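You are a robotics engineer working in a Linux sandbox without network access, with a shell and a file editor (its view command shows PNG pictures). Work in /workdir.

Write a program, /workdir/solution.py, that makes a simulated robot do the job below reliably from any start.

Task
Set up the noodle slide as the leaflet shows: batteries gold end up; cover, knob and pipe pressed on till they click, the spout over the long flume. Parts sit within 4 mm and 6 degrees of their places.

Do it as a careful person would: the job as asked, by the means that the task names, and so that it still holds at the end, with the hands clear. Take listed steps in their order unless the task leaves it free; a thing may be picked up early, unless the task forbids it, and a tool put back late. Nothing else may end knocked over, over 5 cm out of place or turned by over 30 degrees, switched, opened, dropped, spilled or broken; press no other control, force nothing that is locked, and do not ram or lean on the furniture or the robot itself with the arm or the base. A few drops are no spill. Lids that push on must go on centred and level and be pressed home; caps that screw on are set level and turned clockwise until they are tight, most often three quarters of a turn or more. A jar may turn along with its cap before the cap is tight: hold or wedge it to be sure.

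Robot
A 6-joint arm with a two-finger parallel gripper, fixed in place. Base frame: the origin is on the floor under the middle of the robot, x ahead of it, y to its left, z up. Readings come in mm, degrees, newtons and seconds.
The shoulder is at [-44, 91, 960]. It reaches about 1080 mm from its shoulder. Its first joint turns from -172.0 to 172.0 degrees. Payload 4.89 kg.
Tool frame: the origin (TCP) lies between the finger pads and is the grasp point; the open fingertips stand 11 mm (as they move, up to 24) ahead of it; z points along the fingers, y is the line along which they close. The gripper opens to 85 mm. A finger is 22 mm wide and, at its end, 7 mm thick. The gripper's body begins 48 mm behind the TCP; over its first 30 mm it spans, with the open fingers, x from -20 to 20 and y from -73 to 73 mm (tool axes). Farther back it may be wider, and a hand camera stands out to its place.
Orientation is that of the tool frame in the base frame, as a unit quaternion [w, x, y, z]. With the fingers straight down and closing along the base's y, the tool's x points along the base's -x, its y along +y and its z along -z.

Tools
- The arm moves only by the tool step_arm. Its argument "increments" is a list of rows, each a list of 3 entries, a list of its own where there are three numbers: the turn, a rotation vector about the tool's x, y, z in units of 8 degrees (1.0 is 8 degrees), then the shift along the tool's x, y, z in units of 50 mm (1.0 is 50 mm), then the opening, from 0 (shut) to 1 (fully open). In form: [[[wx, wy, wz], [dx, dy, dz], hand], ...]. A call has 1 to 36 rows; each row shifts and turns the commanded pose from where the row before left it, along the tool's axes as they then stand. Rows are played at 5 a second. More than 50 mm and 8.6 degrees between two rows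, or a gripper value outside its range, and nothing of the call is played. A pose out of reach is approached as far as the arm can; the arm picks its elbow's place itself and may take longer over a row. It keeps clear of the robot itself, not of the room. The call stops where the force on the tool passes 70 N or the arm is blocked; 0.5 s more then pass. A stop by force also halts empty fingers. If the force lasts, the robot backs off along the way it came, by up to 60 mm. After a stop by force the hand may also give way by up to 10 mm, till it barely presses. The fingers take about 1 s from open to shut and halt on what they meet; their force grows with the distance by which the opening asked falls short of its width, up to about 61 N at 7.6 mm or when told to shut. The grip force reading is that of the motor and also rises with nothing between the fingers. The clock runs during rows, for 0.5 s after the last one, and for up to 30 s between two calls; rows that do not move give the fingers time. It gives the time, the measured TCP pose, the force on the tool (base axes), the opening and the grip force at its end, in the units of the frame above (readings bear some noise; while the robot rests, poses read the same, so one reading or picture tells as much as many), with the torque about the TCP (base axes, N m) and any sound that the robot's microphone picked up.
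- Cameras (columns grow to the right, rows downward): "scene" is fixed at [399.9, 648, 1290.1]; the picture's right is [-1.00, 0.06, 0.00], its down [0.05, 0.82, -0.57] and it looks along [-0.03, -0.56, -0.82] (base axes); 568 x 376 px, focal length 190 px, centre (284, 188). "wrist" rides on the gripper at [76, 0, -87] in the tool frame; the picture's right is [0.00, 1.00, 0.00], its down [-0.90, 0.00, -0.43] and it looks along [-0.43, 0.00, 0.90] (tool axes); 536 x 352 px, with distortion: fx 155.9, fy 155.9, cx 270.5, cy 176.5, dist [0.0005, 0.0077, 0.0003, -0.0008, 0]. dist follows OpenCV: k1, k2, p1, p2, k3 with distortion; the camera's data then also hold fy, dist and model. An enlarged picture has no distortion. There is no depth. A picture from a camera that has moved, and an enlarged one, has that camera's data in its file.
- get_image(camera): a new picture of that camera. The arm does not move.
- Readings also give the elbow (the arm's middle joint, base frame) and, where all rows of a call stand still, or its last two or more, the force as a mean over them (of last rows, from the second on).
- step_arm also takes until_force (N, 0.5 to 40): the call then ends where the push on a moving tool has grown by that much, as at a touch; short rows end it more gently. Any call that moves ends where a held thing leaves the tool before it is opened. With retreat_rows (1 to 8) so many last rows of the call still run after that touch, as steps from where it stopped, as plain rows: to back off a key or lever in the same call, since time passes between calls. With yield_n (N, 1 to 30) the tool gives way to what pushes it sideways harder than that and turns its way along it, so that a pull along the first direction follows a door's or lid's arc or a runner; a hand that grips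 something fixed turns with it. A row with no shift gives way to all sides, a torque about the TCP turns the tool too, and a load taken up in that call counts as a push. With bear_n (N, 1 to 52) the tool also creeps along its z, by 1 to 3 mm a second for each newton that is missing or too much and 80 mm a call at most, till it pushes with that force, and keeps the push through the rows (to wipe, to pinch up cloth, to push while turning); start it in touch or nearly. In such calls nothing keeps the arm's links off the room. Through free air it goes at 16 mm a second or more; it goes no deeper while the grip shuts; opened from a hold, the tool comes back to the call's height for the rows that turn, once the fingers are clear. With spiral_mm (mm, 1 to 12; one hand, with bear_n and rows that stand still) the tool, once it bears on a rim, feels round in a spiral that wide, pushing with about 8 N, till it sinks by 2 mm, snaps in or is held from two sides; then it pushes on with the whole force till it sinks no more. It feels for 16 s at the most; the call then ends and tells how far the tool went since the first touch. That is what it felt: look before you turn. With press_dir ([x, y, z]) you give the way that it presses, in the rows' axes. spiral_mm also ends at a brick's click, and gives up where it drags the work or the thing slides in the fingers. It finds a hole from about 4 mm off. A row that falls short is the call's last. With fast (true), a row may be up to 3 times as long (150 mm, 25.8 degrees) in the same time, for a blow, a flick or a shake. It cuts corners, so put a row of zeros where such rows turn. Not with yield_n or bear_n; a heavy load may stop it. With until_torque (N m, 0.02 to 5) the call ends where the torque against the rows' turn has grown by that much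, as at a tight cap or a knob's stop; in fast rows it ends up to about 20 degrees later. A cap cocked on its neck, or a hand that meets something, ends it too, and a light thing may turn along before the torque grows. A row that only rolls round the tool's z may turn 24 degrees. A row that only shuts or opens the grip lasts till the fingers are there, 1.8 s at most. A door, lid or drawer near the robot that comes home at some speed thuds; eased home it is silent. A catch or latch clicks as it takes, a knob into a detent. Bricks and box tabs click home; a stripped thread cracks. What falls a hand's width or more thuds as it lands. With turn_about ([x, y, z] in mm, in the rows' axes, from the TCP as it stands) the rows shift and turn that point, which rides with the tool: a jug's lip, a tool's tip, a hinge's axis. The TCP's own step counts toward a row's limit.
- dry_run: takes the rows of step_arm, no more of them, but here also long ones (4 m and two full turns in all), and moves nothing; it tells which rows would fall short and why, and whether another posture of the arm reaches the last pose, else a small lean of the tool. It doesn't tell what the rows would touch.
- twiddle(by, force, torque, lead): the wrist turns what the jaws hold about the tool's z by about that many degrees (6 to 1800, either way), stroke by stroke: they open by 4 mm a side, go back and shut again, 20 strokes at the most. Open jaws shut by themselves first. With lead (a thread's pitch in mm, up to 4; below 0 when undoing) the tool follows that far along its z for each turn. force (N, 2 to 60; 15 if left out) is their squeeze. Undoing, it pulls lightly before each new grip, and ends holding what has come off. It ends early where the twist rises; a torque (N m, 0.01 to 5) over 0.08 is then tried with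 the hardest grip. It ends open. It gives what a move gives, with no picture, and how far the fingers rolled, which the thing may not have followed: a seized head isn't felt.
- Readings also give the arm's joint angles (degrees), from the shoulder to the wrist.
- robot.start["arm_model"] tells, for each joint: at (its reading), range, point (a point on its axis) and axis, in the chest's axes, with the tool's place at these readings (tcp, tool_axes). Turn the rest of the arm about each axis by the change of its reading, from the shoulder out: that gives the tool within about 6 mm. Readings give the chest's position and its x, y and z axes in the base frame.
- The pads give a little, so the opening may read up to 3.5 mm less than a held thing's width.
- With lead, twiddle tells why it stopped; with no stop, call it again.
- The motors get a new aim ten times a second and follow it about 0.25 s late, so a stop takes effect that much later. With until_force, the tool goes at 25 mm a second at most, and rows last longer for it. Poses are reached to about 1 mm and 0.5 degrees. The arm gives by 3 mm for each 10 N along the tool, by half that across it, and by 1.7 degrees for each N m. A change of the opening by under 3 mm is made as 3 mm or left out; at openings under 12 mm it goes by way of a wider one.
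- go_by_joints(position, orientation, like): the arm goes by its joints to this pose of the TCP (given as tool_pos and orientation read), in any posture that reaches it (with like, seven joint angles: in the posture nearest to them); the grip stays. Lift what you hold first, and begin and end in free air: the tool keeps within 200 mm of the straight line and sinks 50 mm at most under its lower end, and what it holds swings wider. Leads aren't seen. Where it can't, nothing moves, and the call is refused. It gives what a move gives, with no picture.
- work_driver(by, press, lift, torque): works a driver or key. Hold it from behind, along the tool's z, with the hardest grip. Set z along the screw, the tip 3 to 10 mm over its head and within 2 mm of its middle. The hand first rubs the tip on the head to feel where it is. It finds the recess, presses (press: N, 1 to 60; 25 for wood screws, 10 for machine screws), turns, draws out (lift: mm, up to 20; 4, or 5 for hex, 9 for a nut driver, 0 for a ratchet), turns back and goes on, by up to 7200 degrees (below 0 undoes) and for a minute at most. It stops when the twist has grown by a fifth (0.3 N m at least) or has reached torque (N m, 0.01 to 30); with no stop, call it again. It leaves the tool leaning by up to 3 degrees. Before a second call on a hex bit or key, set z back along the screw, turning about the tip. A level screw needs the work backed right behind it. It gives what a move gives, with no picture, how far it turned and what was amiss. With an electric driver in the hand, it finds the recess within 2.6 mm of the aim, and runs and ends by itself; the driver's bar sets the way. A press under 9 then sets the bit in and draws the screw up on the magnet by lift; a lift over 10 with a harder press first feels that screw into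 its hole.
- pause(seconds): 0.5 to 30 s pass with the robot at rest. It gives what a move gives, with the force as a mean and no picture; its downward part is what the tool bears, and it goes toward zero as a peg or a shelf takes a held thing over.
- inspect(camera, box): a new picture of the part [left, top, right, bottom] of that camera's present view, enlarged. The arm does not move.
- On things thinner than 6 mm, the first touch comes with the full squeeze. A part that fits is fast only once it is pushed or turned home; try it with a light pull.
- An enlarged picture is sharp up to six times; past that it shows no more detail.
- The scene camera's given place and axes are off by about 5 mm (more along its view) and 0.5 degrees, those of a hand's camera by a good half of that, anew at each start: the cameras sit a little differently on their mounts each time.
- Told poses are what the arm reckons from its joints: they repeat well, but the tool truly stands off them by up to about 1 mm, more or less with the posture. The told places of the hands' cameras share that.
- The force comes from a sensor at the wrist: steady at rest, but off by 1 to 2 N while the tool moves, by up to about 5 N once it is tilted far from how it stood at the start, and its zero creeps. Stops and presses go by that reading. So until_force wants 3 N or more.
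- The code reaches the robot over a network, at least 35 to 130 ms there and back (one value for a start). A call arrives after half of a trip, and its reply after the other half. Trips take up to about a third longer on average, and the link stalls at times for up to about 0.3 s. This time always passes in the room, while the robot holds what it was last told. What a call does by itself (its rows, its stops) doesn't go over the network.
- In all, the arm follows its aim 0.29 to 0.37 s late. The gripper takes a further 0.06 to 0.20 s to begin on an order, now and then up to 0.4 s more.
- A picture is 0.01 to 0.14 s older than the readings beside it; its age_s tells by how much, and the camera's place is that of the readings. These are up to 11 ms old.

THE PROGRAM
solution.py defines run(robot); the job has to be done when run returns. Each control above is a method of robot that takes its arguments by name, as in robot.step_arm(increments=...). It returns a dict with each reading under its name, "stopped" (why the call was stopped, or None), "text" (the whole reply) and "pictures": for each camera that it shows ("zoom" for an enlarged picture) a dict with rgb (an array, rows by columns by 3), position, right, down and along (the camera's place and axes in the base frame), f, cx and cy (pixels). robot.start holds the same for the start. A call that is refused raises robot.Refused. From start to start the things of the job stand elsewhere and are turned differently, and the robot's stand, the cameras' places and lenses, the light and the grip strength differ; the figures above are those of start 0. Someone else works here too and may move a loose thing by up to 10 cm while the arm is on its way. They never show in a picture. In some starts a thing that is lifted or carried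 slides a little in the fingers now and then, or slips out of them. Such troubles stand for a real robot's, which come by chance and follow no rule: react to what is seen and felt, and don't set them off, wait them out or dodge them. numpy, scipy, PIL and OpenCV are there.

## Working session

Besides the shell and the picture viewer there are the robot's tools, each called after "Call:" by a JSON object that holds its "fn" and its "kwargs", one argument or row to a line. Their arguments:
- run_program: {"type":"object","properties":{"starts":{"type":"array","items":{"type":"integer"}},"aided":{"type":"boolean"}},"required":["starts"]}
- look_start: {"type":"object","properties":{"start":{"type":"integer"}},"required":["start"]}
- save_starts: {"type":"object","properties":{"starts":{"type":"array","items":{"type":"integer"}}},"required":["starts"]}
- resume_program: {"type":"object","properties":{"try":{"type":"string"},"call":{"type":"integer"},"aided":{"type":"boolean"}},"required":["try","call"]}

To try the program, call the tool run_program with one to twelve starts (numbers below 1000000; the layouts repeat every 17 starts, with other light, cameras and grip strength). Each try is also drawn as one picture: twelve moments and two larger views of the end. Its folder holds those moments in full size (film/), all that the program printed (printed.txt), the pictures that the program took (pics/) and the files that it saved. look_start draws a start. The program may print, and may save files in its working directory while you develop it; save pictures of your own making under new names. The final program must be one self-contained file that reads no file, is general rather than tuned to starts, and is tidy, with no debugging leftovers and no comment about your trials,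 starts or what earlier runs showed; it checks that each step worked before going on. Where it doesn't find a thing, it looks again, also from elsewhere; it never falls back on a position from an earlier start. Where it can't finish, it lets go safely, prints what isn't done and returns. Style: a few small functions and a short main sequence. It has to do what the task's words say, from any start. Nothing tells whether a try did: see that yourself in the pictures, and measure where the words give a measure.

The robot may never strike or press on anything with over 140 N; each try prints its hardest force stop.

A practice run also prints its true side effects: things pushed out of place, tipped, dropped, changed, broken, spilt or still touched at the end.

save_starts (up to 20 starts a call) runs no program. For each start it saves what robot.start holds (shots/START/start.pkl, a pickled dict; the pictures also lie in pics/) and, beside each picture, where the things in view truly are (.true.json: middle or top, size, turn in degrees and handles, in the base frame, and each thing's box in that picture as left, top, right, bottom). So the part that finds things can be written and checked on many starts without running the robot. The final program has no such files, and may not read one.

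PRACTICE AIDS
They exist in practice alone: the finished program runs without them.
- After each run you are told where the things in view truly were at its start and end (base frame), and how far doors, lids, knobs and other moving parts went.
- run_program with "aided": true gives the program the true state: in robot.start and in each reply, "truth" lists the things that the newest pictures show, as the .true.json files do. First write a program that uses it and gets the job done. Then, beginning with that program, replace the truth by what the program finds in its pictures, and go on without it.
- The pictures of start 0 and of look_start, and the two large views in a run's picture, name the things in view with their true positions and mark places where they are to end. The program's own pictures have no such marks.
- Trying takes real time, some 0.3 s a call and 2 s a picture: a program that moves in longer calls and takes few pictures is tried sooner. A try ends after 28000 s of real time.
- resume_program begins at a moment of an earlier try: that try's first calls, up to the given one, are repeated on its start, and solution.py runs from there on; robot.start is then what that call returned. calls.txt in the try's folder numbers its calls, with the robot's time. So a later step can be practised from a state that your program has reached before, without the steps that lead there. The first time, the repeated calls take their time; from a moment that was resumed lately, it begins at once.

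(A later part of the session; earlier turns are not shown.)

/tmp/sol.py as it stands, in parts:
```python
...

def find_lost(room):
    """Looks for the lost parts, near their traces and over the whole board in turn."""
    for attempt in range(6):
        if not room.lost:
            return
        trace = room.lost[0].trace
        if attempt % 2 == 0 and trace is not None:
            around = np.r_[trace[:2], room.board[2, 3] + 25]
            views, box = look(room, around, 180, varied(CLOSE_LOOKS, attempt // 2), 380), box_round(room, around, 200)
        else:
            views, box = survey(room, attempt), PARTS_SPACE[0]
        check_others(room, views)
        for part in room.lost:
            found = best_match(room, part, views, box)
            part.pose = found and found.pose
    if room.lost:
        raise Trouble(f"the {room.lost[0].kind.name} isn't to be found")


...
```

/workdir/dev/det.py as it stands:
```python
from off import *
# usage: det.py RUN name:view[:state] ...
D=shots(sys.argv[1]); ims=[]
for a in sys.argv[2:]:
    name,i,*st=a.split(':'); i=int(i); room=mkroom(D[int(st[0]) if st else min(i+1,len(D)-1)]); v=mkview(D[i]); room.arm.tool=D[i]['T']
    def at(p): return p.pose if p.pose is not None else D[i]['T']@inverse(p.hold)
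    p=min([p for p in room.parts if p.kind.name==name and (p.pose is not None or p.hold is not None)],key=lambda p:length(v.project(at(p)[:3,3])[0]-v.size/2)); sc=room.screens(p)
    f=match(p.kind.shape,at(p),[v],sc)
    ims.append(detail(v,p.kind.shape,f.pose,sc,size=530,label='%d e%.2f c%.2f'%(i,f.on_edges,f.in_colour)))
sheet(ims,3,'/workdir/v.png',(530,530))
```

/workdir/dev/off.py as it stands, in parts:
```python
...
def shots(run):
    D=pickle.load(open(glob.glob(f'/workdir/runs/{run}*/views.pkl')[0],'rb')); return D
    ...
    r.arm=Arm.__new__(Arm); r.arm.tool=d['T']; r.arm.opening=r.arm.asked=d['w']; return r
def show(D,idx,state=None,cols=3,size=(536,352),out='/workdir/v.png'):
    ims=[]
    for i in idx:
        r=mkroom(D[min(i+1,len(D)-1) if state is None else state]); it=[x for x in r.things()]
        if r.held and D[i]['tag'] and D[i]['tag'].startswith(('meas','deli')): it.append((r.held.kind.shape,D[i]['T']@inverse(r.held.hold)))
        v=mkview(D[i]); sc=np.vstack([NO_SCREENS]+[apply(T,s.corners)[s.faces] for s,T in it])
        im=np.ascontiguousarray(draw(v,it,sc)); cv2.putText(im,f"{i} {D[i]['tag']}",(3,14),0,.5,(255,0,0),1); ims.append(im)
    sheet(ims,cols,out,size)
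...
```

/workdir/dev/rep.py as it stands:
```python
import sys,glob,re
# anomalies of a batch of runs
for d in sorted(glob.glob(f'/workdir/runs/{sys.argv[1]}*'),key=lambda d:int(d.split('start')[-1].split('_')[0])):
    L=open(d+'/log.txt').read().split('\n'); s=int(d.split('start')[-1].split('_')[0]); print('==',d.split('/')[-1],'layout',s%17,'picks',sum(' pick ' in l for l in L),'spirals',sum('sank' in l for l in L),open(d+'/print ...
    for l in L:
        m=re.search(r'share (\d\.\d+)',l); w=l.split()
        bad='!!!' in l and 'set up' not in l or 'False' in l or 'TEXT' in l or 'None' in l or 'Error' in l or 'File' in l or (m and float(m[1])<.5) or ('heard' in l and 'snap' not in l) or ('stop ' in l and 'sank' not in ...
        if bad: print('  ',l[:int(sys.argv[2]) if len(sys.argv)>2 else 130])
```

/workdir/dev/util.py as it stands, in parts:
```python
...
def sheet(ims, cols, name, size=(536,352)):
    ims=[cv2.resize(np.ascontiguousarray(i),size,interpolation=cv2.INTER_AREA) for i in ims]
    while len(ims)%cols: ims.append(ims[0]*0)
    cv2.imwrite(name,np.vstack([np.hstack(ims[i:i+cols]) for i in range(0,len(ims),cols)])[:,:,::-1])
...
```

Call:
{"fn": "run_program", "kwargs": {
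  "starts": [34,35,36,37,39,40,41,42,43,44,47,48]
}}

```text
start 34: the program ran to its end; ended at 1500 s after 629 calls; force stops 0; side effects: none; picture: runs/014_start34/film.png
truly, at the start (base frame, mm): noodle slide base middle [685.0, 300.0, 776.0], turned -90.0 degrees; pump battery middle [523.0, 303.0, 767.0], turned 169.0 degrees; dipping cup middle [805.0, 62.0, 765.0], turned -90.0 degrees; tall pillar middle [813.0, 522.0, 800.0], turned -90.0 degrees; short pillar middle [708.0, 520.0, 771.0], turned 0.0 degrees; pump battery middle [560.0, 15.0, 767.0], turned -90.0 degrees; dipping cup middle [704.0, 38.0, 765.0], turned -173.0 degrees; tall pillar middle [751.0, 522.0, 800.0], turned -90.0 degrees; short pillar middle [529.0, 415.0, 771.0], turned -179.0 degrees; noodle basin middle [831.0, -65.0, 766.0], turned 158.0 degrees; noodle strainer middle [640.0, -68.0, 760.0], turned -90.0 degrees; short flume middle [672.0, 618.0, 770.0], turned -180.0 degrees; long flume middle [639.0, 755.0, 766.0], turned 49.0 degrees; battery cover middle [526.0, 193.0, 755.0], turned 9.0 degrees; flow knob middle [530.0, 85.0, 751.0], turned 157.0 degrees; spout pipe middle [611.0, 516.0, 755.0], turned 92.0 degrees
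truly, at the end (base frame, mm): noodle slide base middle [685.0, 300.0, 776.0], turned -90.0 degrees; dipping cup middle [612.0, 167.0, 781.0], turned -40.0 degrees; tall pillar middle [760.0, 255.0, 816.0], turned -108.0 degrees; dipping cup middle [612.0, 240.0, 781.0], turned -136.0 degrees; tall pillar middle [760.0, 360.0, 816.0], turned -107.0 degrees; short pillar middle [706.0, 254.0, 787.0], turned 163.0 degrees; noodle basin middle [641.0, 338.0, 782.0], turned -179.0 degrees; noodle strainer middle [641.0, 340.0, 802.0], turned -53.0 degrees; short flume middle [719.0, 234.0, 834.0], turned 124.0 degrees; long flume middle [761.0, 294.0, 893.0], turned -90.0 degrees; battery cover middle [711.0, 434.0, 811.0], turned 90.0 degrees; flow knob middle [685.0, 160.0, 767.0], turned 162.0 degrees; spout pipe middle [763.0, 427.0, 873.0], turned -90.0 degrees
1334 basin: the basin isn't where it was
1500 Stopped, as the basin isn't to be found. Not done: basin.
cpu 412, 219 pictures

start 35: the program ran to its end; ended at 1244 s after 484 calls; force stops 0; side effects: none; picture: runs/014_start35/film.png
truly, at the start (base frame, mm): noodle slide base middle [635.0, 300.0, 776.0], turned -90.0 degrees; pump battery middle [503.0, 87.0, 767.0], turned 160.0 degrees; dipping cup middle [755.0, 62.0, 765.0], turned -90.0 degrees; tall pillar middle [763.0, 522.0, 800.0], turned -90.0 degrees; short pillar middle [476.0, 458.0, 771.0], turned -162.0 degrees; pump battery middle [481.0, -17.0, 767.0], turned 57.0 degrees; dipping cup middle [665.0, 62.0, 765.0], turned -90.0 degrees; tall pillar middle [701.0, 522.0, 800.0], turned -90.0 degrees; short pillar middle [577.0, 522.0, 771.0], turned -90.0 degrees; noodle basin middle [760.0, -74.0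, 766.0], turned -92.0 degrees; noodle strainer middle [590.0, -68.0, 760.0], turned -90.0 degrees; short flume middle [622.0, 618.0, 770.0], turned 180.0 degrees; long flume middle [741.0, 714.0, 772.0], turned -23.0 degrees; battery cover middle [585.0, 40.0, 755.0], turned 164.0 degrees; flow knob middle [454.0, -85.0, 743.0], turned -78.0 degrees; spout pipe middle [518.0, 528.0, 750.0], turned -82.0 degrees
truly, at the end (base frame, mm): noodle slide base middle [635.0, 300.0, 776.0], turned -90.0 degrees; dipping cup middle [755.0, 62.0, 765.0], turned -90.0 degrees; tall pillar middle [709.0, 255.0, 816.0], turned -112.0 degrees; dipping cup middle [665.0, 62.0, 765.0], turned -90.0 degrees; tall pillar middle [710.0, 360.0, 816.0], turned -98.0 degrees; noodle basin middle [589.0, 340.0, 782.0], turned -49.0 degrees; noodle strainer middle [591.0, 340.0, 802.0], turned -52.0 degrees; short flume middle [669.0, 234.0, 834.0], turned 123.0 degrees; long flume middle [741.0, 714.0, 772.0], turned -23.0 degrees; battery cover middle [661.0, 434.0, 811.0], turned -90.0 degrees; flow knob middle [634.0, 160.0, 767.0], turned -46.0 degrees; spout pipe middle [518.0, 528.0, 750.0], turned -82.0 degrees; pastry board middle [635.0, 300.0, 736.0], turned -90.0 degrees; noodle slide leaflet middle [915.0, 300.0, 863.0], turned -90.0 degrees
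 953 long flume: no room to grip the long flume
 973 long flume: no room to grip the long flume
 995 long flume: no room to grip the long flume
1014 long flume: no room to grip the long flume
1033 long flume: no room to grip the long flume
1051 long flume: no room to grip the long flume
1070 long flume: no room to grip the long flume
1088 long flume: no room to grip the long flume
1108 long flume: no room to grip the long flume
1128 long flume: no room to grip the long flume
1147 long flume: no room to grip the long flume
1165 long flume: no room to grip the long flume
1184 long flume: no room to grip the long flume
1203 long flume: no room to grip the long flume
1224 long flume: no room to grip the long flume
1244 long flume: no room to grip the long flume
1244 Stopped, as the long flume couldn't be put in its place. Not done: long flume, pipe, cup, cup.
cpu 331, 176 pictures

start 36: the program ran to its end; ended at 1466 s after 623 calls; force stops 0; side effects: none; picture: runs/014_start36/film.png
truly, at the start (base frame, mm): noodle slide base middle [635.0, 200.0, 776.0], turned -90.0 degrees; pump battery middle [499.0, -56.0, 767.0], turned 152.0 degrees; dipping cup middle [841.0, -91.0, 753.0], turned 113.0 degrees; tall pillar middle [763.0, 422.0, 800.0], turned -90.0 degrees; short pillar middle [639.0, 422.0, 771.0], turned -90.0 degrees; pump battery middle [474.0, 80.0, 767.0], turned 100.0 degrees; dipping cup middle [656.0, -34.0, 765.0], turned 56.0 degrees; tall pillar middle [701.0, 422.0, 800.0], turned -90.0 degrees; short pillar middle [602.0, 421.0, 771.0], turned 94.0 degrees; noodle basin middle [727.0, -165.0, 766.0], turned -90.0 degrees; noodle strainer middle [506.0, -172.0, 760.0], turned -40.0 degrees; short flume middle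 [622.0, 518.0, 770.0], turned -180.0 degrees; long flume middle [633.0, 595.0, 772.0], turned -180.0 degrees; battery cover middle [583.0, -40.0, 755.0], turned -90.0 degrees; flow knob middle [496.0, 128.0, 751.0], turned -173.0 degrees; spout pipe middle [491.0, 339.0, 750.0], turned -53.0 degrees
truly, at the end (base frame, mm): noodle slide base middle [635.0, 201.0, 776.0], turned -90.0 degrees; dipping cup middle [563.0, 70.0, 781.0], turned 117.0 degrees; tall pillar middle [710.0, 156.0, 816.0], turned -120.0 degrees; short pillar middle [697.0, 92.0, 787.0], turned -63.0 degrees; dipping cup middle [563.0, 140.0, 781.0], turned 114.0 degrees; tall pillar middle [710.0, 261.0, 816.0], turned -106.0 degrees; noodle basin middle [591.0, 240.0, 782.0], turned -49.0 degrees; noodle strainer middle [590.0, 241.0, 802.0], turned 3.0 degrees; short flume middle [669.0, 134.0, 834.0], turned 124.0 degrees; long flume middle [710.0, 196.0, 893.0], turned -90.0 degrees; battery cover middle [661.0, 335.0, 811.0], turned -90.0 degrees; flow knob middle [635.0, 61.0, 767.0], turned -171.0 degrees; spout pipe middle [713.0, 328.0, 873.0], turned -90.0 degrees; teal t-shirt middle [671.0, 940.0, 752.0], its own corners (two of the hem, then the upper outer ends) [[621.0, 917.0, 733.0], [675.0, 946.0, 732.0], [704.0, 878.0, 731.0], [628.0, 1055.0, 731.0]], the middle of its top edge [717.0, 975.0, 732.0], 22% lying open
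1296 basin: the basin isn't where it was
1466 Stopped, as the basin isn't to be found. Not done: basin.
cpu 303, 213 pictures

start 37: the program ran to its end; ended at 1614 s after 702 calls; force stops 0; side effects: none; picture: runs/014_start37/film.png
truly, at the start (base frame, mm): noodle slide base middle [531.0, 197.0, 776.0], turned -90.0 degrees; pump battery middle [407.0, -29.0, 767.0], turned -90.0 degrees; dipping cup middle [634.0, -24.0, 765.0], turned -97.0 degrees; tall pillar middle [658.0, 419.0, 800.0], turned -90.0 degrees; short pillar middle [465.0, 401.0, 771.0], turned 156.0 degrees; pump battery middle [383.0, 32.0, 767.0], turned 62.0 degrees; dipping cup middle [562.0, -41.0, 765.0], turned -90.0 degrees; tall pillar middle [596.0, 419.0, 800.0], turned -90.0 degrees; short pillar middle [392.0, 115.0, 771.0], turned 34.0 degrees; noodle basin middle [686.0, -160.0, 766.0], turned -163.0 degrees; noodle strainer middle [488.0, -171.0, 760.0], turned -90.0 degrees; short flume middle [517.0, 515.0, 770.0], turned -180.0 degrees; long flume middle [476.0, 633.0, 769.0], turned -23.0 degrees; battery cover middle [480.0, -44.0, 755.0], turned -90.0 degrees; flow knob middle [377.0, -134.0, 751.0], turned -152.0 degrees; spout pipe middle [362.0, 195.0, 751.0], turned 155.0 degrees
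truly, at the end (base frame, mm): noodle slide base middle [531.0, 197.0, 776.0], turned -90.0 degrees; dipping cup middle [460.0, 65.0, 781.0], turned -112.0 degrees; tall pillar middle [606.0, 152.0, 816.0], turned -110.0 degrees; short pillar middle [594.0, 89.0, 787.0], turned 125.0 degrees; dipping cup middle [459.0, 136.0, 781.0], turned -34.0 degrees; tall pillar middle [606.0, 257.0, 816.0], turned -102.0 degrees; short pillar middle [552.0, 151.0, 787.0], turned 36.0 degrees; noodle basin middle [486.0, 236.0, 782.0], turned -124.0 degrees; noodle strainer middle [487.0, 235.0, 802.0], turned -46.0 degrees; short flume middle [566.0, 130.0, 834.0], turned 124.0 degrees; long flume middle [606.0, 191.0, 893.0], turned -89.0 degrees; battery cover middle [557.0, 331.0, 811.0], turned -90.0 degrees; flow knob middle [532.0, 57.0, 767.0], turned -117.0 degrees; spout pipe middle [609.0, 324.0, 873.0], turned -90.0 degrees; teal t-shirt middle [572.0, 940.0, 752.0], its own corners (two of the hem, then the upper outer ends) [[521.0, 917.0, 733.0], [576.0, 946.0, 732.0], [604.0, 878.0, 731.0], [528.0, 1055.0, 731.0]], the middle of its top edge [617.0, 975.0, 732.0], 22% lying open
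1226 basin: the basin isn't where it was
1413 basin: the basin isn't where it was
1444 basin: the basin isn't where it was
1614 Stopped, as the basin isn't to be found. Not done: basin.
cpu 386, 261 pictures

start 39: the program ran to its end; ended at 1555 s after 641 calls; force stops 0; side effects: none; picture: runs/014_start39/film.png
truly, at the start (base frame, mm): noodle slide base middle [635.0, 250.0, 776.0], turned -90.0 degrees; pump battery middle [486.0, 40.0, 767.0], turned 43.0 degrees; dipping cup middle [775.0, -7.0, 765.0], turned -179.0 degrees; tall pillar middle [763.0, 472.0, 800.0], turned -90.0 degrees; short pillar middle [537.0, 451.0, 771.0], turned 164.0 degrees; pump battery middle [579.0, 42.0, 767.0], turned 145.0 degrees; dipping cup middle [685.0, 27.0, 765.0], turned -161.0 degrees; tall pillar middle [701.0, 472.0, 800.0], turned -90.0 degrees; short pillar middle [577.0, 472.0, 771.0], turned -90.0 degrees; noodle basin middle [727.0, -115.0, 766.0], turned -90.0 degrees; noodle strainer middle [560.0, -84.0, 760.0], turned 0.0 degrees; short flume middle [588.0, 572.0, 770.0], turned 15.0 degrees; long flume middle [610.0, 701.0, 769.0], turned -154.0 degrees; battery cover middle [458.0, 137.0, 752.0], turned 39.0 degrees; flow knob middle [456.0, -87.0, 743.0], turned -83.0 degrees; spout pipe middle [452.0, 435.0, 749.0], turned 148.0 degrees
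truly, at the end (base frame, mm): noodle slide base middle [635.0, 250.0, 776.0], turned -90.0 degrees; dipping cup middle [563.0, 119.0, 781.0], turned 149.0 degrees; tall pillar middle [710.0, 205.0, 816.0], turned -109.0 degrees; short pillar middle [656.0, 204.0, 787.0], turned 140.0 degrees; dipping cup middle [563.0, 190.0, 781.0], turned -143.0 degrees; tall pillar middle [710.0, 310.0, 816.0], turned -107.0 degrees; short pillar middle [698.0, 142.0, 787.0], turned -123.0 degrees; noodle basin middle [590.0, 290.0, 782.0], turned -58.0 degrees; noodle strainer middle [591.0, 290.0, 802.0], turned 49.0 degrees; short flume middle [670.0, 184.0, 834.0], turned 124.0 degrees; long flume middle [710.0, 243.0, 893.0], turned -90.0 degrees; battery cover middle [661.0, 384.0, 811.0], turned 90.0 degrees; flow knob middle [635.0, 110.0, 767.0], turned 65.0 degrees; spout pipe middle [713.0, 378.0, 873.0], turned -89.0 degrees; teal t-shirt middle [671.0, 990.0, 752.0], its own corners (two of the hem, then the upper outer ends) [[621.0, 967.0, 733.0], [675.0, 996.0, 732.0], [704.0, 928.0, 731.0], [628.0, 1105.0, 731.0]], the middle of its top edge [717.0, 1025.0, 732.0], 22% lying open
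1381 basin: the basin isn't where it was
1555 Stopped, as the basin isn't to be found. Not done: basin.
cpu 395, 223 pictures

start 40: the program ran to its end; ended at 1550 s after 670 calls; force stops 0; side effects: none; picture: runs/014_start40/film.png
truly, at the start (base frame, mm): noodle slide base middle [585.0, 100.0, 776.0], turned -90.0 degrees; pump battery middle [437.0, 139.0, 767.0], turned -48.0 degrees; dipping cup middle [792.0, -193.0, 753.0], turned 80.0 degrees; tall pillar middle [713.0, 322.0, 800.0], turned -90.0 degrees; short pillar middle [598.0, 339.0, 771.0], turned -132.0 degrees; pump battery middle [426.0, -165.0, 767.0], turned 84.0 degrees; dipping cup middle [615.0, -138.0, 765.0], turned -90.0 degrees; tall pillar middle [651.0, 322.0, 800.0], turned -90.0 degrees; short pillar middle [446.0, 275.0, 771.0], turned 112.0 degrees; noodle basin middle [677.0, -265.0, 766.0], turned -90.0 degrees; noodle strainer middle [540.0, -268.0, 760.0], turned -90.0 degrees; short flume middle [572.0, 418.0, 770.0], turned -180.0 degrees; long flume middle [543.0, 501.0, 772.0], turned 4.0 degrees; battery cover middle [536.0, -169.0, 755.0], turned 9.0 degrees; flow knob middle [435.0, -257.0, 751.0], turned 93.0 degrees; spout pipe middle [444.0, 394.0, 755.0], turned -25.0 degrees
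truly, at the end (base frame, mm): noodle slide base middle [585.0, 100.0, 776.0], turned -90.0 degrees; dipping cup middle [513.0, -32.0, 781.0], turned 56.0 degrees; tall pillar middle [660.0, 55.0, 816.0], turned -113.0 degrees; short pillar middle [648.0, -8.0, 787.0], turned -146.0 degrees; dipping cup middle [513.0, 39.0, 781.0], turned -25.0 degrees; tall pillar middle [660.0, 160.0, 816.0], turned -104.0 degrees; short pillar middle [606.0, 54.0, 787.0], turned 85.0 degrees; noodle basin middle [541.0, 140.0, 782.0], turned -46.0 degrees; noodle strainer middle [540.0, 139.0, 802.0], turned -48.0 degrees; short flume middle [620.0, 33.0, 834.0], turned 124.0 degrees; long flume middle [660.0, 95.0, 893.0], turned -90.0 degrees; battery cover middle [611.0, 234.0, 811.0], turned 90.0 degrees; flow knob middle [585.0, -40.0, 767.0], turned 119.0 degrees; spout pipe middle [663.0, 227.0, 873.0], turned -90.0 degrees; teal t-shirt middle [621.0, 840.0, 752.0], its own corners (two of the hem, then the upper outer ends) [[571.0, 817.0, 733.0], [625.0, 846.0, 732.0], [654.0, 778.0, 731.0], [578.0, 955.0, 731.0]], the middle of its top edge [667.0, 875.0, 732.0], 22% lying open
 148 battery: the arm stopped in row 13: the held thing left the tool; the commanded pose is now the measured one
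 411 knob: the knob has moved
 961 long flume: the arm stopped in row 7: the held thing left the tool; the commanded pose is now the measured one
1384 basin: the basin isn't where it was
1550 Stopped, as the basin isn't to be found. Not done: basin.
cpu 336, 232 pictures

start 41: the program ran to its end; ended at 1475 s after 617 calls; force stops 0; side effects: none; picture: runs/014_start41/film.png
truly, at the start (base frame, mm): noodle slide base middle [531.0, 318.0, 776.0], turned -90.0 degrees; pump battery middle [396.0, 118.0, 767.0], turned -1.0 degrees; dipping cup middle [653.0, 81.0, 765.0], turned -90.0 degrees; tall pillar middle [657.0, 541.0, 800.0], turned -90.0 degrees; short pillar middle [546.0, 520.0, 771.0], turned 139.0 degrees; pump battery middle [382.0, 4.0, 767.0], turned -52.0 degrees; dipping cup middle [563.0, 80.0, 765.0], turned -90.0 degrees; tall pillar middle [595.0, 540.0, 800.0], turned -90.0 degrees; short pillar middle [442.0, 536.0, 771.0], turned 53.0 degrees; noodle basin middle [683.0, -46.0, 766.0], turned -117.0 degrees; noodle strainer middle [489.0, -51.0, 760.0], turned -90.0 degrees; short flume middle [596.0, 609.0, 770.0], turned -172.0 degrees; long flume middle [527.0, 716.0, 772.0], turned 3.0 degrees; battery cover middle [463.0, 76.0, 755.0], turned -74.0 degrees; flow knob middle [374.0, 173.0, 751.0], turned 52.0 degrees; spout pipe middle [366.0, 503.0, 752.0], turned 112.0 degrees
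truly, at the end (base frame, mm): noodle slide base middle [532.0, 318.0, 776.0], turned -90.0 degrees; dipping cup middle [460.0, 185.0, 781.0], turned -47.0 degrees; tall pillar middle [607.0, 273.0, 816.0], turned -115.0 degrees; dipping cup middle [460.0, 257.0, 781.0], turned -42.0 degrees; tall pillar middle [606.0, 379.0, 816.0], turned -106.0 degrees; noodle basin middle [487.0, 357.0, 782.0], turned -71.0 degrees; noodle strainer middle [488.0, 357.0, 802.0], turned -32.0 degrees; short flume middle [567.0, 252.0, 834.0], turned 125.0 degrees; long flume middle [607.0, 313.0, 893.0], turned -90.0 degrees; battery cover middle [557.0, 452.0, 811.0], turned 91.0 degrees; flow knob middle [533.0, 178.0, 767.0], turned 64.0 degrees; spout pipe middle [609.0, 446.0, 873.0], turned -89.0 degrees
1297 basin: the basin isn't where it was
1475 Stopped, as the basin isn't to be found. Not done: basin.
cpu 326, 213 pictures

start 42: the program ran to its end; ended at 1474 s after 638 calls; force stops 0; side effects: none; picture: runs/014_start42/film.png
truly, at the start (base frame, mm): noodle slide base middle [585.0, 300.0, 776.0], turned -90.0 degrees; pump battery middle [441.0, 96.0, 767.0], turned -104.0 degrees; dipping cup middle [705.0, 62.0, 765.0], turned -90.0 degrees; tall pillar middle [713.0, 522.0, 800.0], turned -90.0 degrees; short pillar middle [440.0, 391.0, 771.0], turned 58.0 degrees; pump battery middle [544.0, 72.0, 767.0], turned 150.0 degrees; dipping cup middle [615.0, 62.0, 765.0], turned -90.0 degrees; tall pillar middle [651.0, 522.0, 800.0], turned -90.0 degrees; short pillar middle [428.0, 264.0, 771.0], turned 73.0 degrees; noodle basin middle [677.0, -65.0, 766.0], turned -90.0 degrees; noodle strainer middle [540.0, -68.0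, 760.0], turned -90.0 degrees; short flume middle [572.0, 618.0, 770.0], turned -180.0 degrees; long flume middle [539.0, 717.0, 772.0], turned -168.0 degrees; battery cover middle [401.0, 187.0, 749.0], turned -89.0 degrees; flow knob middle [453.0, -50.0, 751.0], turned -90.0 degrees; spout pipe middle [460.0, 540.0, 817.0], turned 90.0 degrees
truly, at the end (base frame, mm): noodle slide base middle [585.0, 300.0, 776.0], turned -90.0 degrees; dipping cup middle [513.0, 167.0, 781.0], turned -39.0 degrees; tall pillar middle [660.0, 255.0, 816.0], turned -109.0 degrees; dipping cup middle [514.0, 240.0, 781.0], turned -95.0 degrees; tall pillar middle [660.0, 360.0, 816.0], turned -101.0 degrees; noodle basin middle [540.0, 340.0, 782.0], turned -49.0 degrees; noodle strainer middle [541.0, 340.0, 802.0], turned -42.0 degrees; short flume middle [620.0, 234.0, 834.0], turned 124.0 degrees; long flume middle [660.0, 295.0, 893.0], turned -90.0 degrees; battery cover middle [611.0, 434.0, 811.0], turned -90.0 degrees; flow knob middle [585.0, 160.0, 767.0], turned -57.0 degrees; spout pipe middle [663.0, 428.0, 873.0], turned -90.0 degrees; teal t-shirt middle [621.0, 1040.0, 752.0], its own corners (two of the hem, then the upper outer ends) [[571.0, 1017.0, 733.0], [625.0, 1046.0, 732.0], [654.0, 978.0, 731.0], [578.0, 1155.0, 731.0]], the middle of its top edge [667.0, 1075.0, 732.0], 22% lying open
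1120 cup: the arm stopped in row 5: the held thing left the tool; the commanded pose is now the measured one
1298 basin: the basin isn't where it was
1473 Stopped, as the basin isn't to be found. Not done: basin.
cpu 306, 221 pictures

start 43: the program ran to its end; ended at 1796 s after 768 calls; force stops 0; side effects: none; picture: runs/014_start43/film.png
truly, at the start (base frame, mm): noodle slide base middle [635.0, 250.0, 776.0], turned -90.0 degrees; pump battery middle [494.0, 95.0, 767.0], turned -16.0 degrees; dipping cup middle [755.0, 12.0, 765.0], turned -90.0 degrees; tall pillar middle [763.0, 472.0, 800.0], turned -90.0 degrees; short pillar middle [474.0, 223.0, 771.0], turned 169.0 degrees; pump battery middle [480.0, -32.0, 767.0], turned 180.0 degrees; dipping cup middle [665.0, 12.0, 765.0], turned -90.0 degrees; tall pillar middle [701.0, 472.0, 800.0], turned -90.0 degrees; short pillar middle [483.0, 418.0, 771.0], turned -148.0 degrees; noodle basin middle [727.0, -115.0, 766.0], turned -90.0 degrees; noodle strainer middle [590.0, -118.0, 760.0], turned -90.0 degrees; short flume middle [622.0, 568.0, 770.0], turned -180.0 degrees; long flume middle [633.0, 645.0, 772.0], turned -180.0 degrees; battery cover middle [583.0, 10.0, 755.0], turned -90.0 degrees; flow knob middle [472.0, -119.0, 751.0], turned -102.0 degrees; spout pipe middle [478.0, 483.0, 736.0], turned -26.0 degrees
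truly, at the end (base frame, mm): noodle slide base middle [635.0, 250.0, 776.0], turned -90.0 degrees; dipping cup middle [564.0, 119.0, 781.0], turned -122.0 degrees; tall pillar middle [710.0, 205.0, 816.0], turned -107.0 degrees; short pillar middle [656.0, 204.0, 787.0], turned 154.0 degrees; dipping cup middle [563.0, 189.0, 781.0], turned -42.0 degrees; tall pillar middle [710.0, 310.0, 816.0], turned -96.0 degrees; short pillar middle [698.0, 142.0, 787.0], turned -180.0 degrees; noodle basin middle [591.0, 290.0, 782.0], turned -52.0 degrees; noodle strainer middle [591.0, 290.0, 802.0], turned -41.0 degrees; short flume middle [670.0, 183.0, 834.0], turned 124.0 degrees; long flume middle [710.0, 245.0, 893.0], turned -90.0 degrees; battery cover middle [661.0, 384.0, 811.0], turned -90.0 degrees; flow knob middle [635.0, 110.0, 767.0], turned -72.0 degrees; spout pipe middle [714.0, 377.0, 873.0], turned -87.0 degrees; teal t-shirt middle [672.0, 990.0, 752.0], its own corners (two of the hem, then the upper outer ends) [[621.0, 967.0, 733.0], [676.0, 996.0, 732.0], [704.0, 928.0, 731.0], [628.0, 1105.0, 731.0]], the middle of its top edge [717.0, 1025.0, 732.0], 22% lying open
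 582 short pillar: the arm stopped in row 5: the held thing left the tool; the commanded pose is now the measured one
 935 long flume: the long flume has moved
 948 long flume: no room to grip the long flume
1138 long flume: the arm stopped in row 26: the held thing left the tool; the commanded pose is now the measured one
1536 basin: the basin isn't where it was
1624 basin: the basin isn't where it was
1796 Stopped, as the basin isn't to be found. Not done: basin.
cpu 362, 268 pictures

start 44: the program ran to its end; ended at 622 s after 239 calls; force stops 0; side effects: none; picture: runs/014_start44/film.png
truly, at the start (base frame, mm): noodle slide base middle [535.0, 200.0, 776.0], turned -90.0 degrees; pump battery middle [433.0, -17.0, 767.0], turned -8.0 degrees; dipping cup middle [655.0, -38.0, 765.0], turned -90.0 degrees; tall pillar middle [663.0, 422.0, 800.0], turned -90.0 degrees; short pillar middle [383.0, 422.0, 771.0], turned 95.0 degrees; pump battery middle [387.0, 29.0, 767.0], turned 104.0 degrees; dipping cup middle [565.0, -38.0, 765.0], turned -90.0 degrees; tall pillar middle [601.0, 422.0, 800.0], turned -90.0 degrees; short pillar middle [420.0, 412.0, 771.0], turned 91.0 degrees; noodle basin middle [656.0, -161.0, 766.0], turned -83.0 degrees; noodle strainer middle [490.0, -168.0, 760.0], turned -90.0 degrees; short flume middle [584.0, 483.0, 770.0], turned 5.0 degrees; long flume middle [570.0, 662.0, 766.0], turned 41.0 degrees; battery cover middle [483.0, -40.0, 755.0], turned -90.0 degrees; flow knob middle [403.0, -150.0, 751.0], turned -90.0 degrees; spout pipe middle [351.0, 295.0, 760.0], turned -2.0 degrees
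truly, at the end (base frame, mm): noodle slide base middle [535.0, 200.0, 776.0], turned -90.0 degrees; pump battery middle [561.0, 318.0, 793.0], turned 93.0 degrees; dipping cup middle [655.0, -38.0, 765.0], turned -90.0 degrees; tall pillar middle [663.0, 422.0, 800.0], turned -90.0 degrees; short pillar middle [383.0, 422.0, 771.0], turned 95.0 degrees; pump battery middle [562.0, 349.0, 793.0], turned 141.0 degrees; dipping cup middle [565.0, -38.0, 765.0], turned -90.0 degrees; tall pillar middle [601.0, 422.0, 800.0], turned -90.0 degrees; short pillar middle [420.0, 412.0, 771.0], turned 91.0 degrees; noodle basin middle [656.0, -161.0, 766.0], turned -83.0 degrees; noodle strainer middle [490.0, -168.0, 760.0], turned -90.0 degrees; short flume middle [584.0, 483.0, 770.0], turned 5.0 degrees; long flume middle [570.0, 661.0, 766.0], turned 41.0 degrees; battery cover middle [457.0, -42.0, 755.0], turned 21.0 degrees; flow knob middle [403.0, -150.0, 751.0], turned -90.0 degrees; spout pipe middle [351.0, 295.0, 760.0], turned -2.0 degrees
 257 cover: the cover has moved
 267 cover: the cover isn't where it was
 622 Stopped, as the cover couldn't be put in its place. Not done: cover, knob, basin, strainer, short pillar, short pillar, tall pillar, tall pillar, short flume, long flume, pipe, cup, cup.
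cpu 150, 81 pictures

start 47: the program ran to its end; ended at 315 s after 130 calls; force stops 0; side effects: slide cell0 on the floor; picture: runs/014_start47/film.png
truly, at the start (base frame, mm): noodle slide base middle [691.0, 165.0, 776.0], turned -85.0 degrees; pump battery middle [530.0, 31.0, 767.0], turned 169.0 degrees; dipping cup middle [807.0, -91.0, 765.0], turned -90.0 degrees; tall pillar middle [811.0, 369.0, 800.0], turned -90.0 degrees; short pillar middle [557.0, 373.0, 771.0], turned -41.0 degrees; pump battery middle [551.0, -120.0, 767.0], turned -150.0 degrees; dipping cup middle [717.0, -91.0, 765.0], turned -90.0 degrees; tall pillar middle [749.0, 369.0, 800.0], turned -90.0 degrees; short pillar middle [642.0, 372.0, 771.0], turned 28.0 degrees; noodle basin middle [780.0, -218.0, 766.0], turned -90.0 degrees; noodle strainer middle [643.0, -222.0, 760.0], turned -90.0 degrees; short flume middle [778.0, 433.0, 770.0], turned -178.0 degrees; long flume middle [667.0, 604.0, 766.0], turned 52.0 degrees; battery cover middle [635.0, -94.0, 755.0], turned -90.0 degrees; flow knob middle [550.0, -186.0, 751.0], turned 173.0 degrees; spout pipe middle [541.0, 442.0, 752.0], turned 75.0 degrees
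truly, at the end (base frame, mm): noodle slide base middle [691.0, 165.0, 776.0], turned -85.0 degrees; pump battery middle [524.0, -242.0, 13.0], turned 158.0 degrees; dipping cup middle [807.0, -91.0, 765.0], turned -90.0 degrees; tall pillar middle [811.0, 369.0, 800.0], turned -90.0 degrees; short pillar middle [557.0, 373.0, 771.0], turned -41.0 degrees; pump battery middle [551.0, -120.0, 767.0], turned -150.0 degrees; dipping cup middle [717.0, -91.0, 765.0], turned -90.0 degrees; tall pillar middle [749.0, 369.0, 800.0], turned -90.0 degrees; short pillar middle [642.0, 372.0, 771.0], turned 28.0 degrees; noodle basin middle [780.0, -218.0, 766.0], turned -90.0 degrees; noodle strainer middle [643.0, -222.0, 760.0], turned -90.0 degrees; short flume middle [778.0, 433.0, 770.0], turned -178.0 degrees; long flume middle [667.0, 604.0, 766.0], turned 52.0 degrees; battery cover middle [635.0, -94.0, 755.0], turned -90.0 degrees; spout pipe middle [541.0, 442.0, 752.0], turned 75.0 degrees; teal t-shirt middle [721.0, 890.0, 752.0], its own corners (two of the hem, then the upper outer ends) [[671.0, 867.0, 733.0], [725.0, 896.0, 732.0], [754.0, 828.0, 731.0], [678.0, 1005.0, 731.0]], the middle of its top edge [767.0, 925.0, 732.0], 22% lying open
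 144 battery: the arm stopped in row 5: the held thing left the tool; the commanded pose is now the measured one
 314 Stopped, as the battery isn't to be found. Not done: battery, battery, cover, knob, basin, strainer, short pillar, short pillar, tall pillar, tall pillar, short flume, long flume, pipe, cup, cup.
cpu 109, 61 pictures

start 48: the program ran to its end; ended at 1393 s after 610 calls; force stops 0; side effects: none; picture: runs/014_start48/film.png
truly, at the start (base frame, mm): noodle slide base middle [585.0, 200.0, 776.0], turned -90.0 degrees; pump battery middle [485.0, 0.0, 767.0], turned -31.0 degrees; dipping cup middle [769.0, -54.0, 759.0], turned -174.0 degrees; tall pillar middle [713.0, 422.0, 800.0], turned -90.0 degrees; short pillar middle [433.0, 555.0, 771.0], turned -140.0 degrees; pump battery middle [460.0, -85.0, 767.0], turned -90.0 degrees; dipping cup middle [577.0, -41.0, 765.0], turned 24.0 degrees; tall pillar middle [651.0, 422.0, 800.0], turned -90.0 degrees; short pillar middle [428.0, 333.0, 771.0], turned 90.0 degrees; noodle basin middle [677.0, -165.0, 766.0], turned -90.0 degrees; noodle strainer middle [540.0, -168.0, 760.0], turned -90.0 degrees; short flume middle [572.0, 518.0, 770.0], turned -180.0 degrees; long flume middle [575.0, 608.0, 772.0], turned 2.0 degrees; battery cover middle [413.0, 86.0, 753.0], turned -41.0 degrees; flow knob middle [435.0, 159.0, 751.0], turned -131.0 degrees; spout pipe middle [429.0, 420.0, 736.0], turned 48.0 degrees
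truly, at the end (base frame, mm): noodle slide base middle [585.0, 200.0, 776.0], turned -90.0 degrees; dipping cup middle [513.0, 69.0, 781.0], turned 110.0 degrees; tall pillar middle [660.0, 155.0, 816.0], turned -110.0 degrees; short pillar middle [647.0, 92.0, 787.0], turned 179.0 degrees; dipping cup middle [512.0, 139.0, 781.0], turned 68.0 degrees; tall pillar middle [660.0, 260.0, 816.0], turned -107.0 degrees; noodle basin middle [539.0, 241.0, 782.0], turned -52.0 degrees; noodle strainer middle [541.0, 240.0, 802.0], turned -42.0 degrees; short flume middle [619.0, 134.0, 834.0], turned 124.0 degrees; long flume middle [659.0, 194.0, 893.0], turned -90.0 degrees; battery cover middle [611.0, 334.0, 811.0], turned 91.0 degrees; flow knob middle [585.0, 60.0, 767.0], turned -149.0 degrees; spout pipe middle [663.0, 327.0, 873.0], turned -90.0 degrees; teal t-shirt middle [621.0, 940.0, 752.0], its own corners (two of the hem, then the upper outer ends) [[571.0, 917.0, 733.0], [625.0, 946.0, 732.0], [654.0, 878.0, 731.0], [578.0, 1055.0, 731.0]], the middle of its top edge [667.0, 975.0, 732.0], 22% lying open
1223 basin: the basin isn't where it was
1393 Stopped, as the basin isn't to be found. Not done: basin.
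cpu 288, 213 pictures
```

```bash
cd /workdir; python3 dev/rep.py 014 120 | grep -v -E "no room to grip the long|basin isn|best_match \(basin, None" | head -70; echo; sed -n '17,40p' runs/014_start47/log.txt | cut -c1-170; echo; grep -n cover runs/014_start44/log.txt | head -24 | cut -c1-170
```

```text
== 014_start34 layout 0 picks 17 spirals 2 cpu 412, 219 pictures
    906 c374 locate (long flume, share 0.30, [471.6, 138.9]) [8s v123]
   1322 c545 review [(basin, [7.0, 3.2], False), (strainer, [1.0, 0.2], True), (long flu, [1.1, 0.6], True), (short fl, [1.
== 014_start35 layout 1 picks 12 spirals 1 cpu 331, 176 pictures
   1244 c484 !!! Stopped, as the long flume couldnt be put in its place. Not done: long flume, pipe, cup, cup.
== 014_start36 layout 2 picks 16 spirals 3 cpu 303, 213 pictures
   1284 c539 review [(basin, [6.2, 3.1], False), (strainer, [0.7, 0.3], True), (long flu, [1.1, 0.5], True), (short fl, [1.
== 014_start37 layout 3 picks 16 spirals 1 cpu 386, 261 pictures
   1214 c521 review [(basin, [7.3, 1.3], False), (strainer, [1.1, 0.2], True), (long flu, [0.7, 0.7], True), (short fl, [1.
== 014_start39 layout 5 picks 18 spirals 1 cpu 395, 223 pictures
    406 c158 locate (knob, share 0.46, [146.7, 88.6]) [4s v53]
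   1326 c536 pick (cup, share 0.49, lean 0 slant 0 roll -4 w 54.9) [3s v171]
   1369 c557 review [(basin, [6.9, 3.3], False), (strainer, [0.8, 0.1], True), (long flu, [1.5, 0.3], True), (short fl, [1.
== 014_start40 layout 6 picks 18 spirals 1 cpu 336, 232 pictures
    148 c50    stop stopped in row 13: the held thing left the tool; the commanded pose is now the measured one 
    148 c50 !!! battery: the arm stopped in row 13: the held thing left the tool; the commanded pose is now the measured on
    239 c90 locate (battery, share 0.44, [204.5, 0.7]) [4s v34]
    411 c167 !!! knob: the knob has moved
    961 c408    heard thud F [-0.4, 0.2, 0.0]
    961 c408    stop stopped in row 7: the held thing left the tool; the commanded pose is now the measured one 
    961 c408 !!! long flume: the arm stopped in row 7: the held thing left the tool; the commanded pose is now the measured
   1060 c449 locate (pipe, share 0.16, [310.7, 94.3]) [4s v150]
   1373 c586 review [(basin, [6.9, 2.8], False), (strainer, [1.7, 0.4], True), (long flu, [1.1, 0.2], True), (short fl, [1.
== 014_start41 layout 7 picks 16 spirals 3 cpu 326, 213 pictures
   1285 c533 review [(basin, [6.6, 4.4], False), (strainer, [1.7, 0.1], True), (long flu, [0.2, 0.2], True), (short fl, [1.
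== 014_start42 layout 8 picks 17 spirals 3 cpu 306, 221 pictures
   1120 c487    stop stopped in row 5: the held thing left the tool; the commanded pose is now the measured one 
   1120 c487 !!! cup: the arm stopped in row 5: the held thing left the tool; the commanded pose is now the measured one
   1286 c554 review [(basin, [7.4, 4.0], False), (strainer, [1.1, 0.1], True), (long flu, [0.3, 0.3], True), (short fl, [1.
== 014_start43 layout 9 picks 20 spirals 2 cpu 362, 268 pictures
    582 c256    stop stopped in row 5: the held thing left the tool; the commanded pose is now the measured one 
    582 c256 !!! short pillar: the arm stopped in row 5: the held thing left the tool; the commanded pose is now the measur
    935 c403 !!! long flume: the long flume has moved
    948 c409 locate (long flume, share 0.00, [365.7, 96.1]) [6s v134]
   1138 c479    stop stopped in row 26: the held thing left the tool; the commanded pose is now the measured one 
   1138 c479 !!! long flume: the arm stopped in row 26: the held thing left the tool; the commanded pose is now the measure
   1524 c645 review [(basin, [7.3, 2.1], False), (strainer, [0.7, 0.1], True), (long flu, [0.5, 0.4], True), (short fl, [1.
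== 014_start44 layout 10 picks 9 spirals 0 cpu 150, 81 pictures
    257 c95 !!! cover: the cover has moved
    267 c101 !!! cover: the cover isnt where it was
    622 c239 !!! Stopped, as the cover couldnt be put in its place. Not done: cover, knob, basin, strainer, short pillar, s
== 014_start47 layout 13 picks 1 spirals 0 cpu 109, 61 pictures
    144 c49    stop stopped in row 5: the held thing left the tool; the commanded pose is now the measured one 
    144 c49 !!! battery: the arm stopped in row 5: the held thing left the tool; the commanded pose is now the measured one
    145 c50    heard thud F [0.5, 0.1, 0.3]
    314 c130 !!! Stopped, as the battery isnt to be found. Not done: battery, battery, cover, knob, basin, strainer, short 
== 014_start48 layout 14 picks 16 spirals 2 cpu 288, 213 pictures
   1211 c526 review [(basin, [6.5, 4.0], False), (strainer, [0.9, 0.1], True), (long flu, [0.2, 0.3], True), (short fl, [1.

 121 c42 best_match (battery, (0.83, [529.7, 31.7, 767.2], yaw -54.7 tilt 0.0)) [3s v21]
 121 c42 locate (battery, share 0.82, [335.6, 0.0]) [3s v18]
 139 c48 pick (battery, share 0.92, lean 0 slant 0 roll 2 w 26.0) [4s v21]
 144 c49    stop stopped in row 5: the held thing left the tool; the commanded pose is now the measured one 
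 144 c49 !!! battery: the arm stopped in row 5: the held thing left the tool; the commanded pose is now the measured one
 145 c50    heard thud F [0.5, 0.1, 0.3]
 159 c58 best_match (battery) [5s v25]
 200 c78 best_match (battery) [7s v35]
 220 c84 best_match (battery) [4s v38]
 258 c104 best_match (battery) [4s v48]
 275 c110 best_match (battery) [3s v51]
 314 c130 best_match (battery) [4s v61]
 314 c130 !!! Stopped, as the battery isnt to be found. Not done: battery, battery, cover, knob, basin, strainer, short pillar, short pillar, tall pillar, tall pillar, sh

16:  80 c37 best_match (cover, (0.91, [483.4, -41.0, 756.1], yaw -89.8 tilt 0.0)) [7s v18]
33: 248 c93 best_match (cover, (0.95, [483.4, -41.0, 756.1], yaw -90.0 tilt 0.0)) [4s v39]
34: 248 c93 locate (cover, share 0.95, [386.1, 0.1]) [4s v36]
35: 257 c95 !!! cover: the cover has moved
36: 267 c101 best_match (cover) [6s v43]
37: 267 c101 !!! cover: the cover isnt where it was
38: 284 c107 best_match (cover, (0.94, [404.1, -30.4, 756.1], yaw -82.8 tilt 0.0)) [4s v46]
39: 299 c113 best_match (cover, (0.99, [404.1, -30.6, 756.1], yaw 97.3 tilt 0.0)) [4s v49]
40: 299 c113 locate (cover, share 0.99, [400.1, 7.4]) [5s v46]
41: 317 c119 pick (cover, share 0.99, lean 0 slant 0 roll 55 w 36.0) [0s v49]
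44: 360 c134 best_match (cover, (0.94, [455.7, -41.6, 756.1], yaw 175.1 tilt 0.0)) [4s v54]
45: 360 c134 locate (cover, share 0.94, [393.2, 85.2]) [5s v51]
46: 377 c140 pick (cover, share 0.99, lean 0 slant 0 roll -21 w 36.0) [0s v54]
49: 409 c153 best_match (cover, (0.95, [456.7, -41.9, 756.1], yaw 177.9 tilt 0.0)) [5s v59]
50: 409 c153 locate (cover, share 0.95, [393.3, 88.0]) [5s v56]
51: 425 c159 pick (cover, share 0.99, lean 0 slant 0 roll -24 w 36.0) [0s v59]
54: 457 c172 best_match (cover, (0.95, [456.8, -41.9, 756.1], yaw 179.4 tilt 0.0)) [4s v64]
55: 457 c172 locate (cover, share 0.95, [393.2, 89.5]) [5s v61]
56: 473 c178 pick (cover, share 0.98, lean 0 slant 0 roll -25 w 36.0) [0s v64]
59: 504 c190 best_match (cover, (0.93, [456.8, -43.6, 756.1], yaw -176.5 tilt 0.0)) [4s v69]
60: 504 c190 locate (cover, share 0.93, [394.9, 86.5]) [5s v66]
61: 520 c196 pick (cover, share 0.99, lean 0 slant 0 roll -29 w 36.0) [0s v69]
64: 545 c208 best_match (cover, (0.96, [455.7, -41.7, 756.1], yaw -82.7 tilt 0.0)) [4s v74]
65: 545 c208 locate (cover, share 0.96, [393.4, 7.3]) [4s v71]
```

```bash
cd /workdir; ls runs/014_start47/film | head -20; sed -n '46,52p' runs/014_start47/calls.txt; cd dev; python3 - <<'E'
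from off import *
ims=[]
for run,idx in (('014_start47',(21,22,23)),('014_start40',(23,24,35)),('014_start42',None),('014_start43',None)):
    D=shots(run)
    if idx is None: 
        i=[i for i in range(20,len(D)) if D[i]['tag'].startswith('find_lost')][0]; idx=(i-1,i,i+1)
    for i in idx:
        im=np.ascontiguousarray(cv2.imdecode(D[i]['rgb'],1)[::-1,::-1]); cv2.putText(im,f"{run} {i} {D[i]['tag']} t{D[i]['t']:.0f}",(3,14),0,.5,(255,0,0),1); ims.append(im)
sheet(ims,3,'/workdir/v.png',(536,352))
E
cd ..; for r in 40 42 43; do grep -A7 'left the tool; the commanded pose is now the measured one$' runs/014_start$r/log.txt | grep -E 'best_match|!!!' | cut -c1-130; done
```

```text
00_0s.png
01_19s.png
02_31s.png
03_54s.png
04_75s.png
05_121s.png
06_148s.png
07_169s.png
08_200s.png
09_241s.png
10_271s.png
11_315s.png
46 135.3 s step_arm
47 137.1 s step_arm
48 139.3 s step_arm
49 143.9 s step_arm
50 145.0 s step_arm
51 146.3 s step_arm
52 148.5 s step_arm
 148 c50 !!! battery: the arm stopped in row 13: the held thing left the tool; the commanded pose is now the measured one
 163 c59 best_match (battery, (0.85, [517.1, 35.7, 783.2], yaw 105.6 tilt 0.7)) [3s v25]
 178 c65 best_match (battery, (0.8, [437.1, 138.0, 767.3], yaw -147.9 tilt 0.0)) [4s v28]
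 961 c408 !!! long flume: the arm stopped in row 7: the held thing left the tool; the commanded pose is now the measured one
 978 c417 best_match (long flume, (0.76, [594.5, 492.7, 773.0], yaw -4.9 tilt 0.0)) [7s v141]
 997 c423 best_match (long flume, (0.74, [594.7, 492.5, 773.0], yaw -4.9 tilt 0.0)) [7s v144]
1120 c487 !!! cup: the arm stopped in row 5: the held thing left the tool; the commanded pose is now the measured one
1135 c496 best_match (cup, (0.84, [489.1, 12.5, 767.9], yaw 134.2 tilt 83.9)) [3s v157]
1149 c502 best_match (cup, (0.79, [489.3, 13.2, 767.9], yaw 145.9 tilt 83.8)) [3s v160]
 582 c256 !!! short pillar: the arm stopped in row 5: the held thing left the tool; the commanded pose is now the measured one
 598 c265 best_match (short pillar, (0.94, [473.4, 224.5, 772.4], yaw -87.3 tilt 0.0)) [3s v85]
 612 c271 best_match (short pillar, (0.9, [473.2, 224.6, 772.4], yaw -91.3 tilt 0.0)) [4s v88]
1138 c479 !!! long flume: the arm stopped in row 26: the held thing left the tool; the commanded pose is now the measured one
1156 c488 best_match (long flume, (0.78, [712.0, 600.8, 772.5], yaw -34.9 tilt 0.0)) [6s v159]
1174 c494 best_match (long flume, (0.77, [712.1, 600.5, 772.5], yaw -35.0 tilt 0.0)) [6s v162]Traceback (most recent call last):
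  File "<stdin>", line 6, in <module>
AttributeError: 'NoneType' object has no attribute 'startswith'
```

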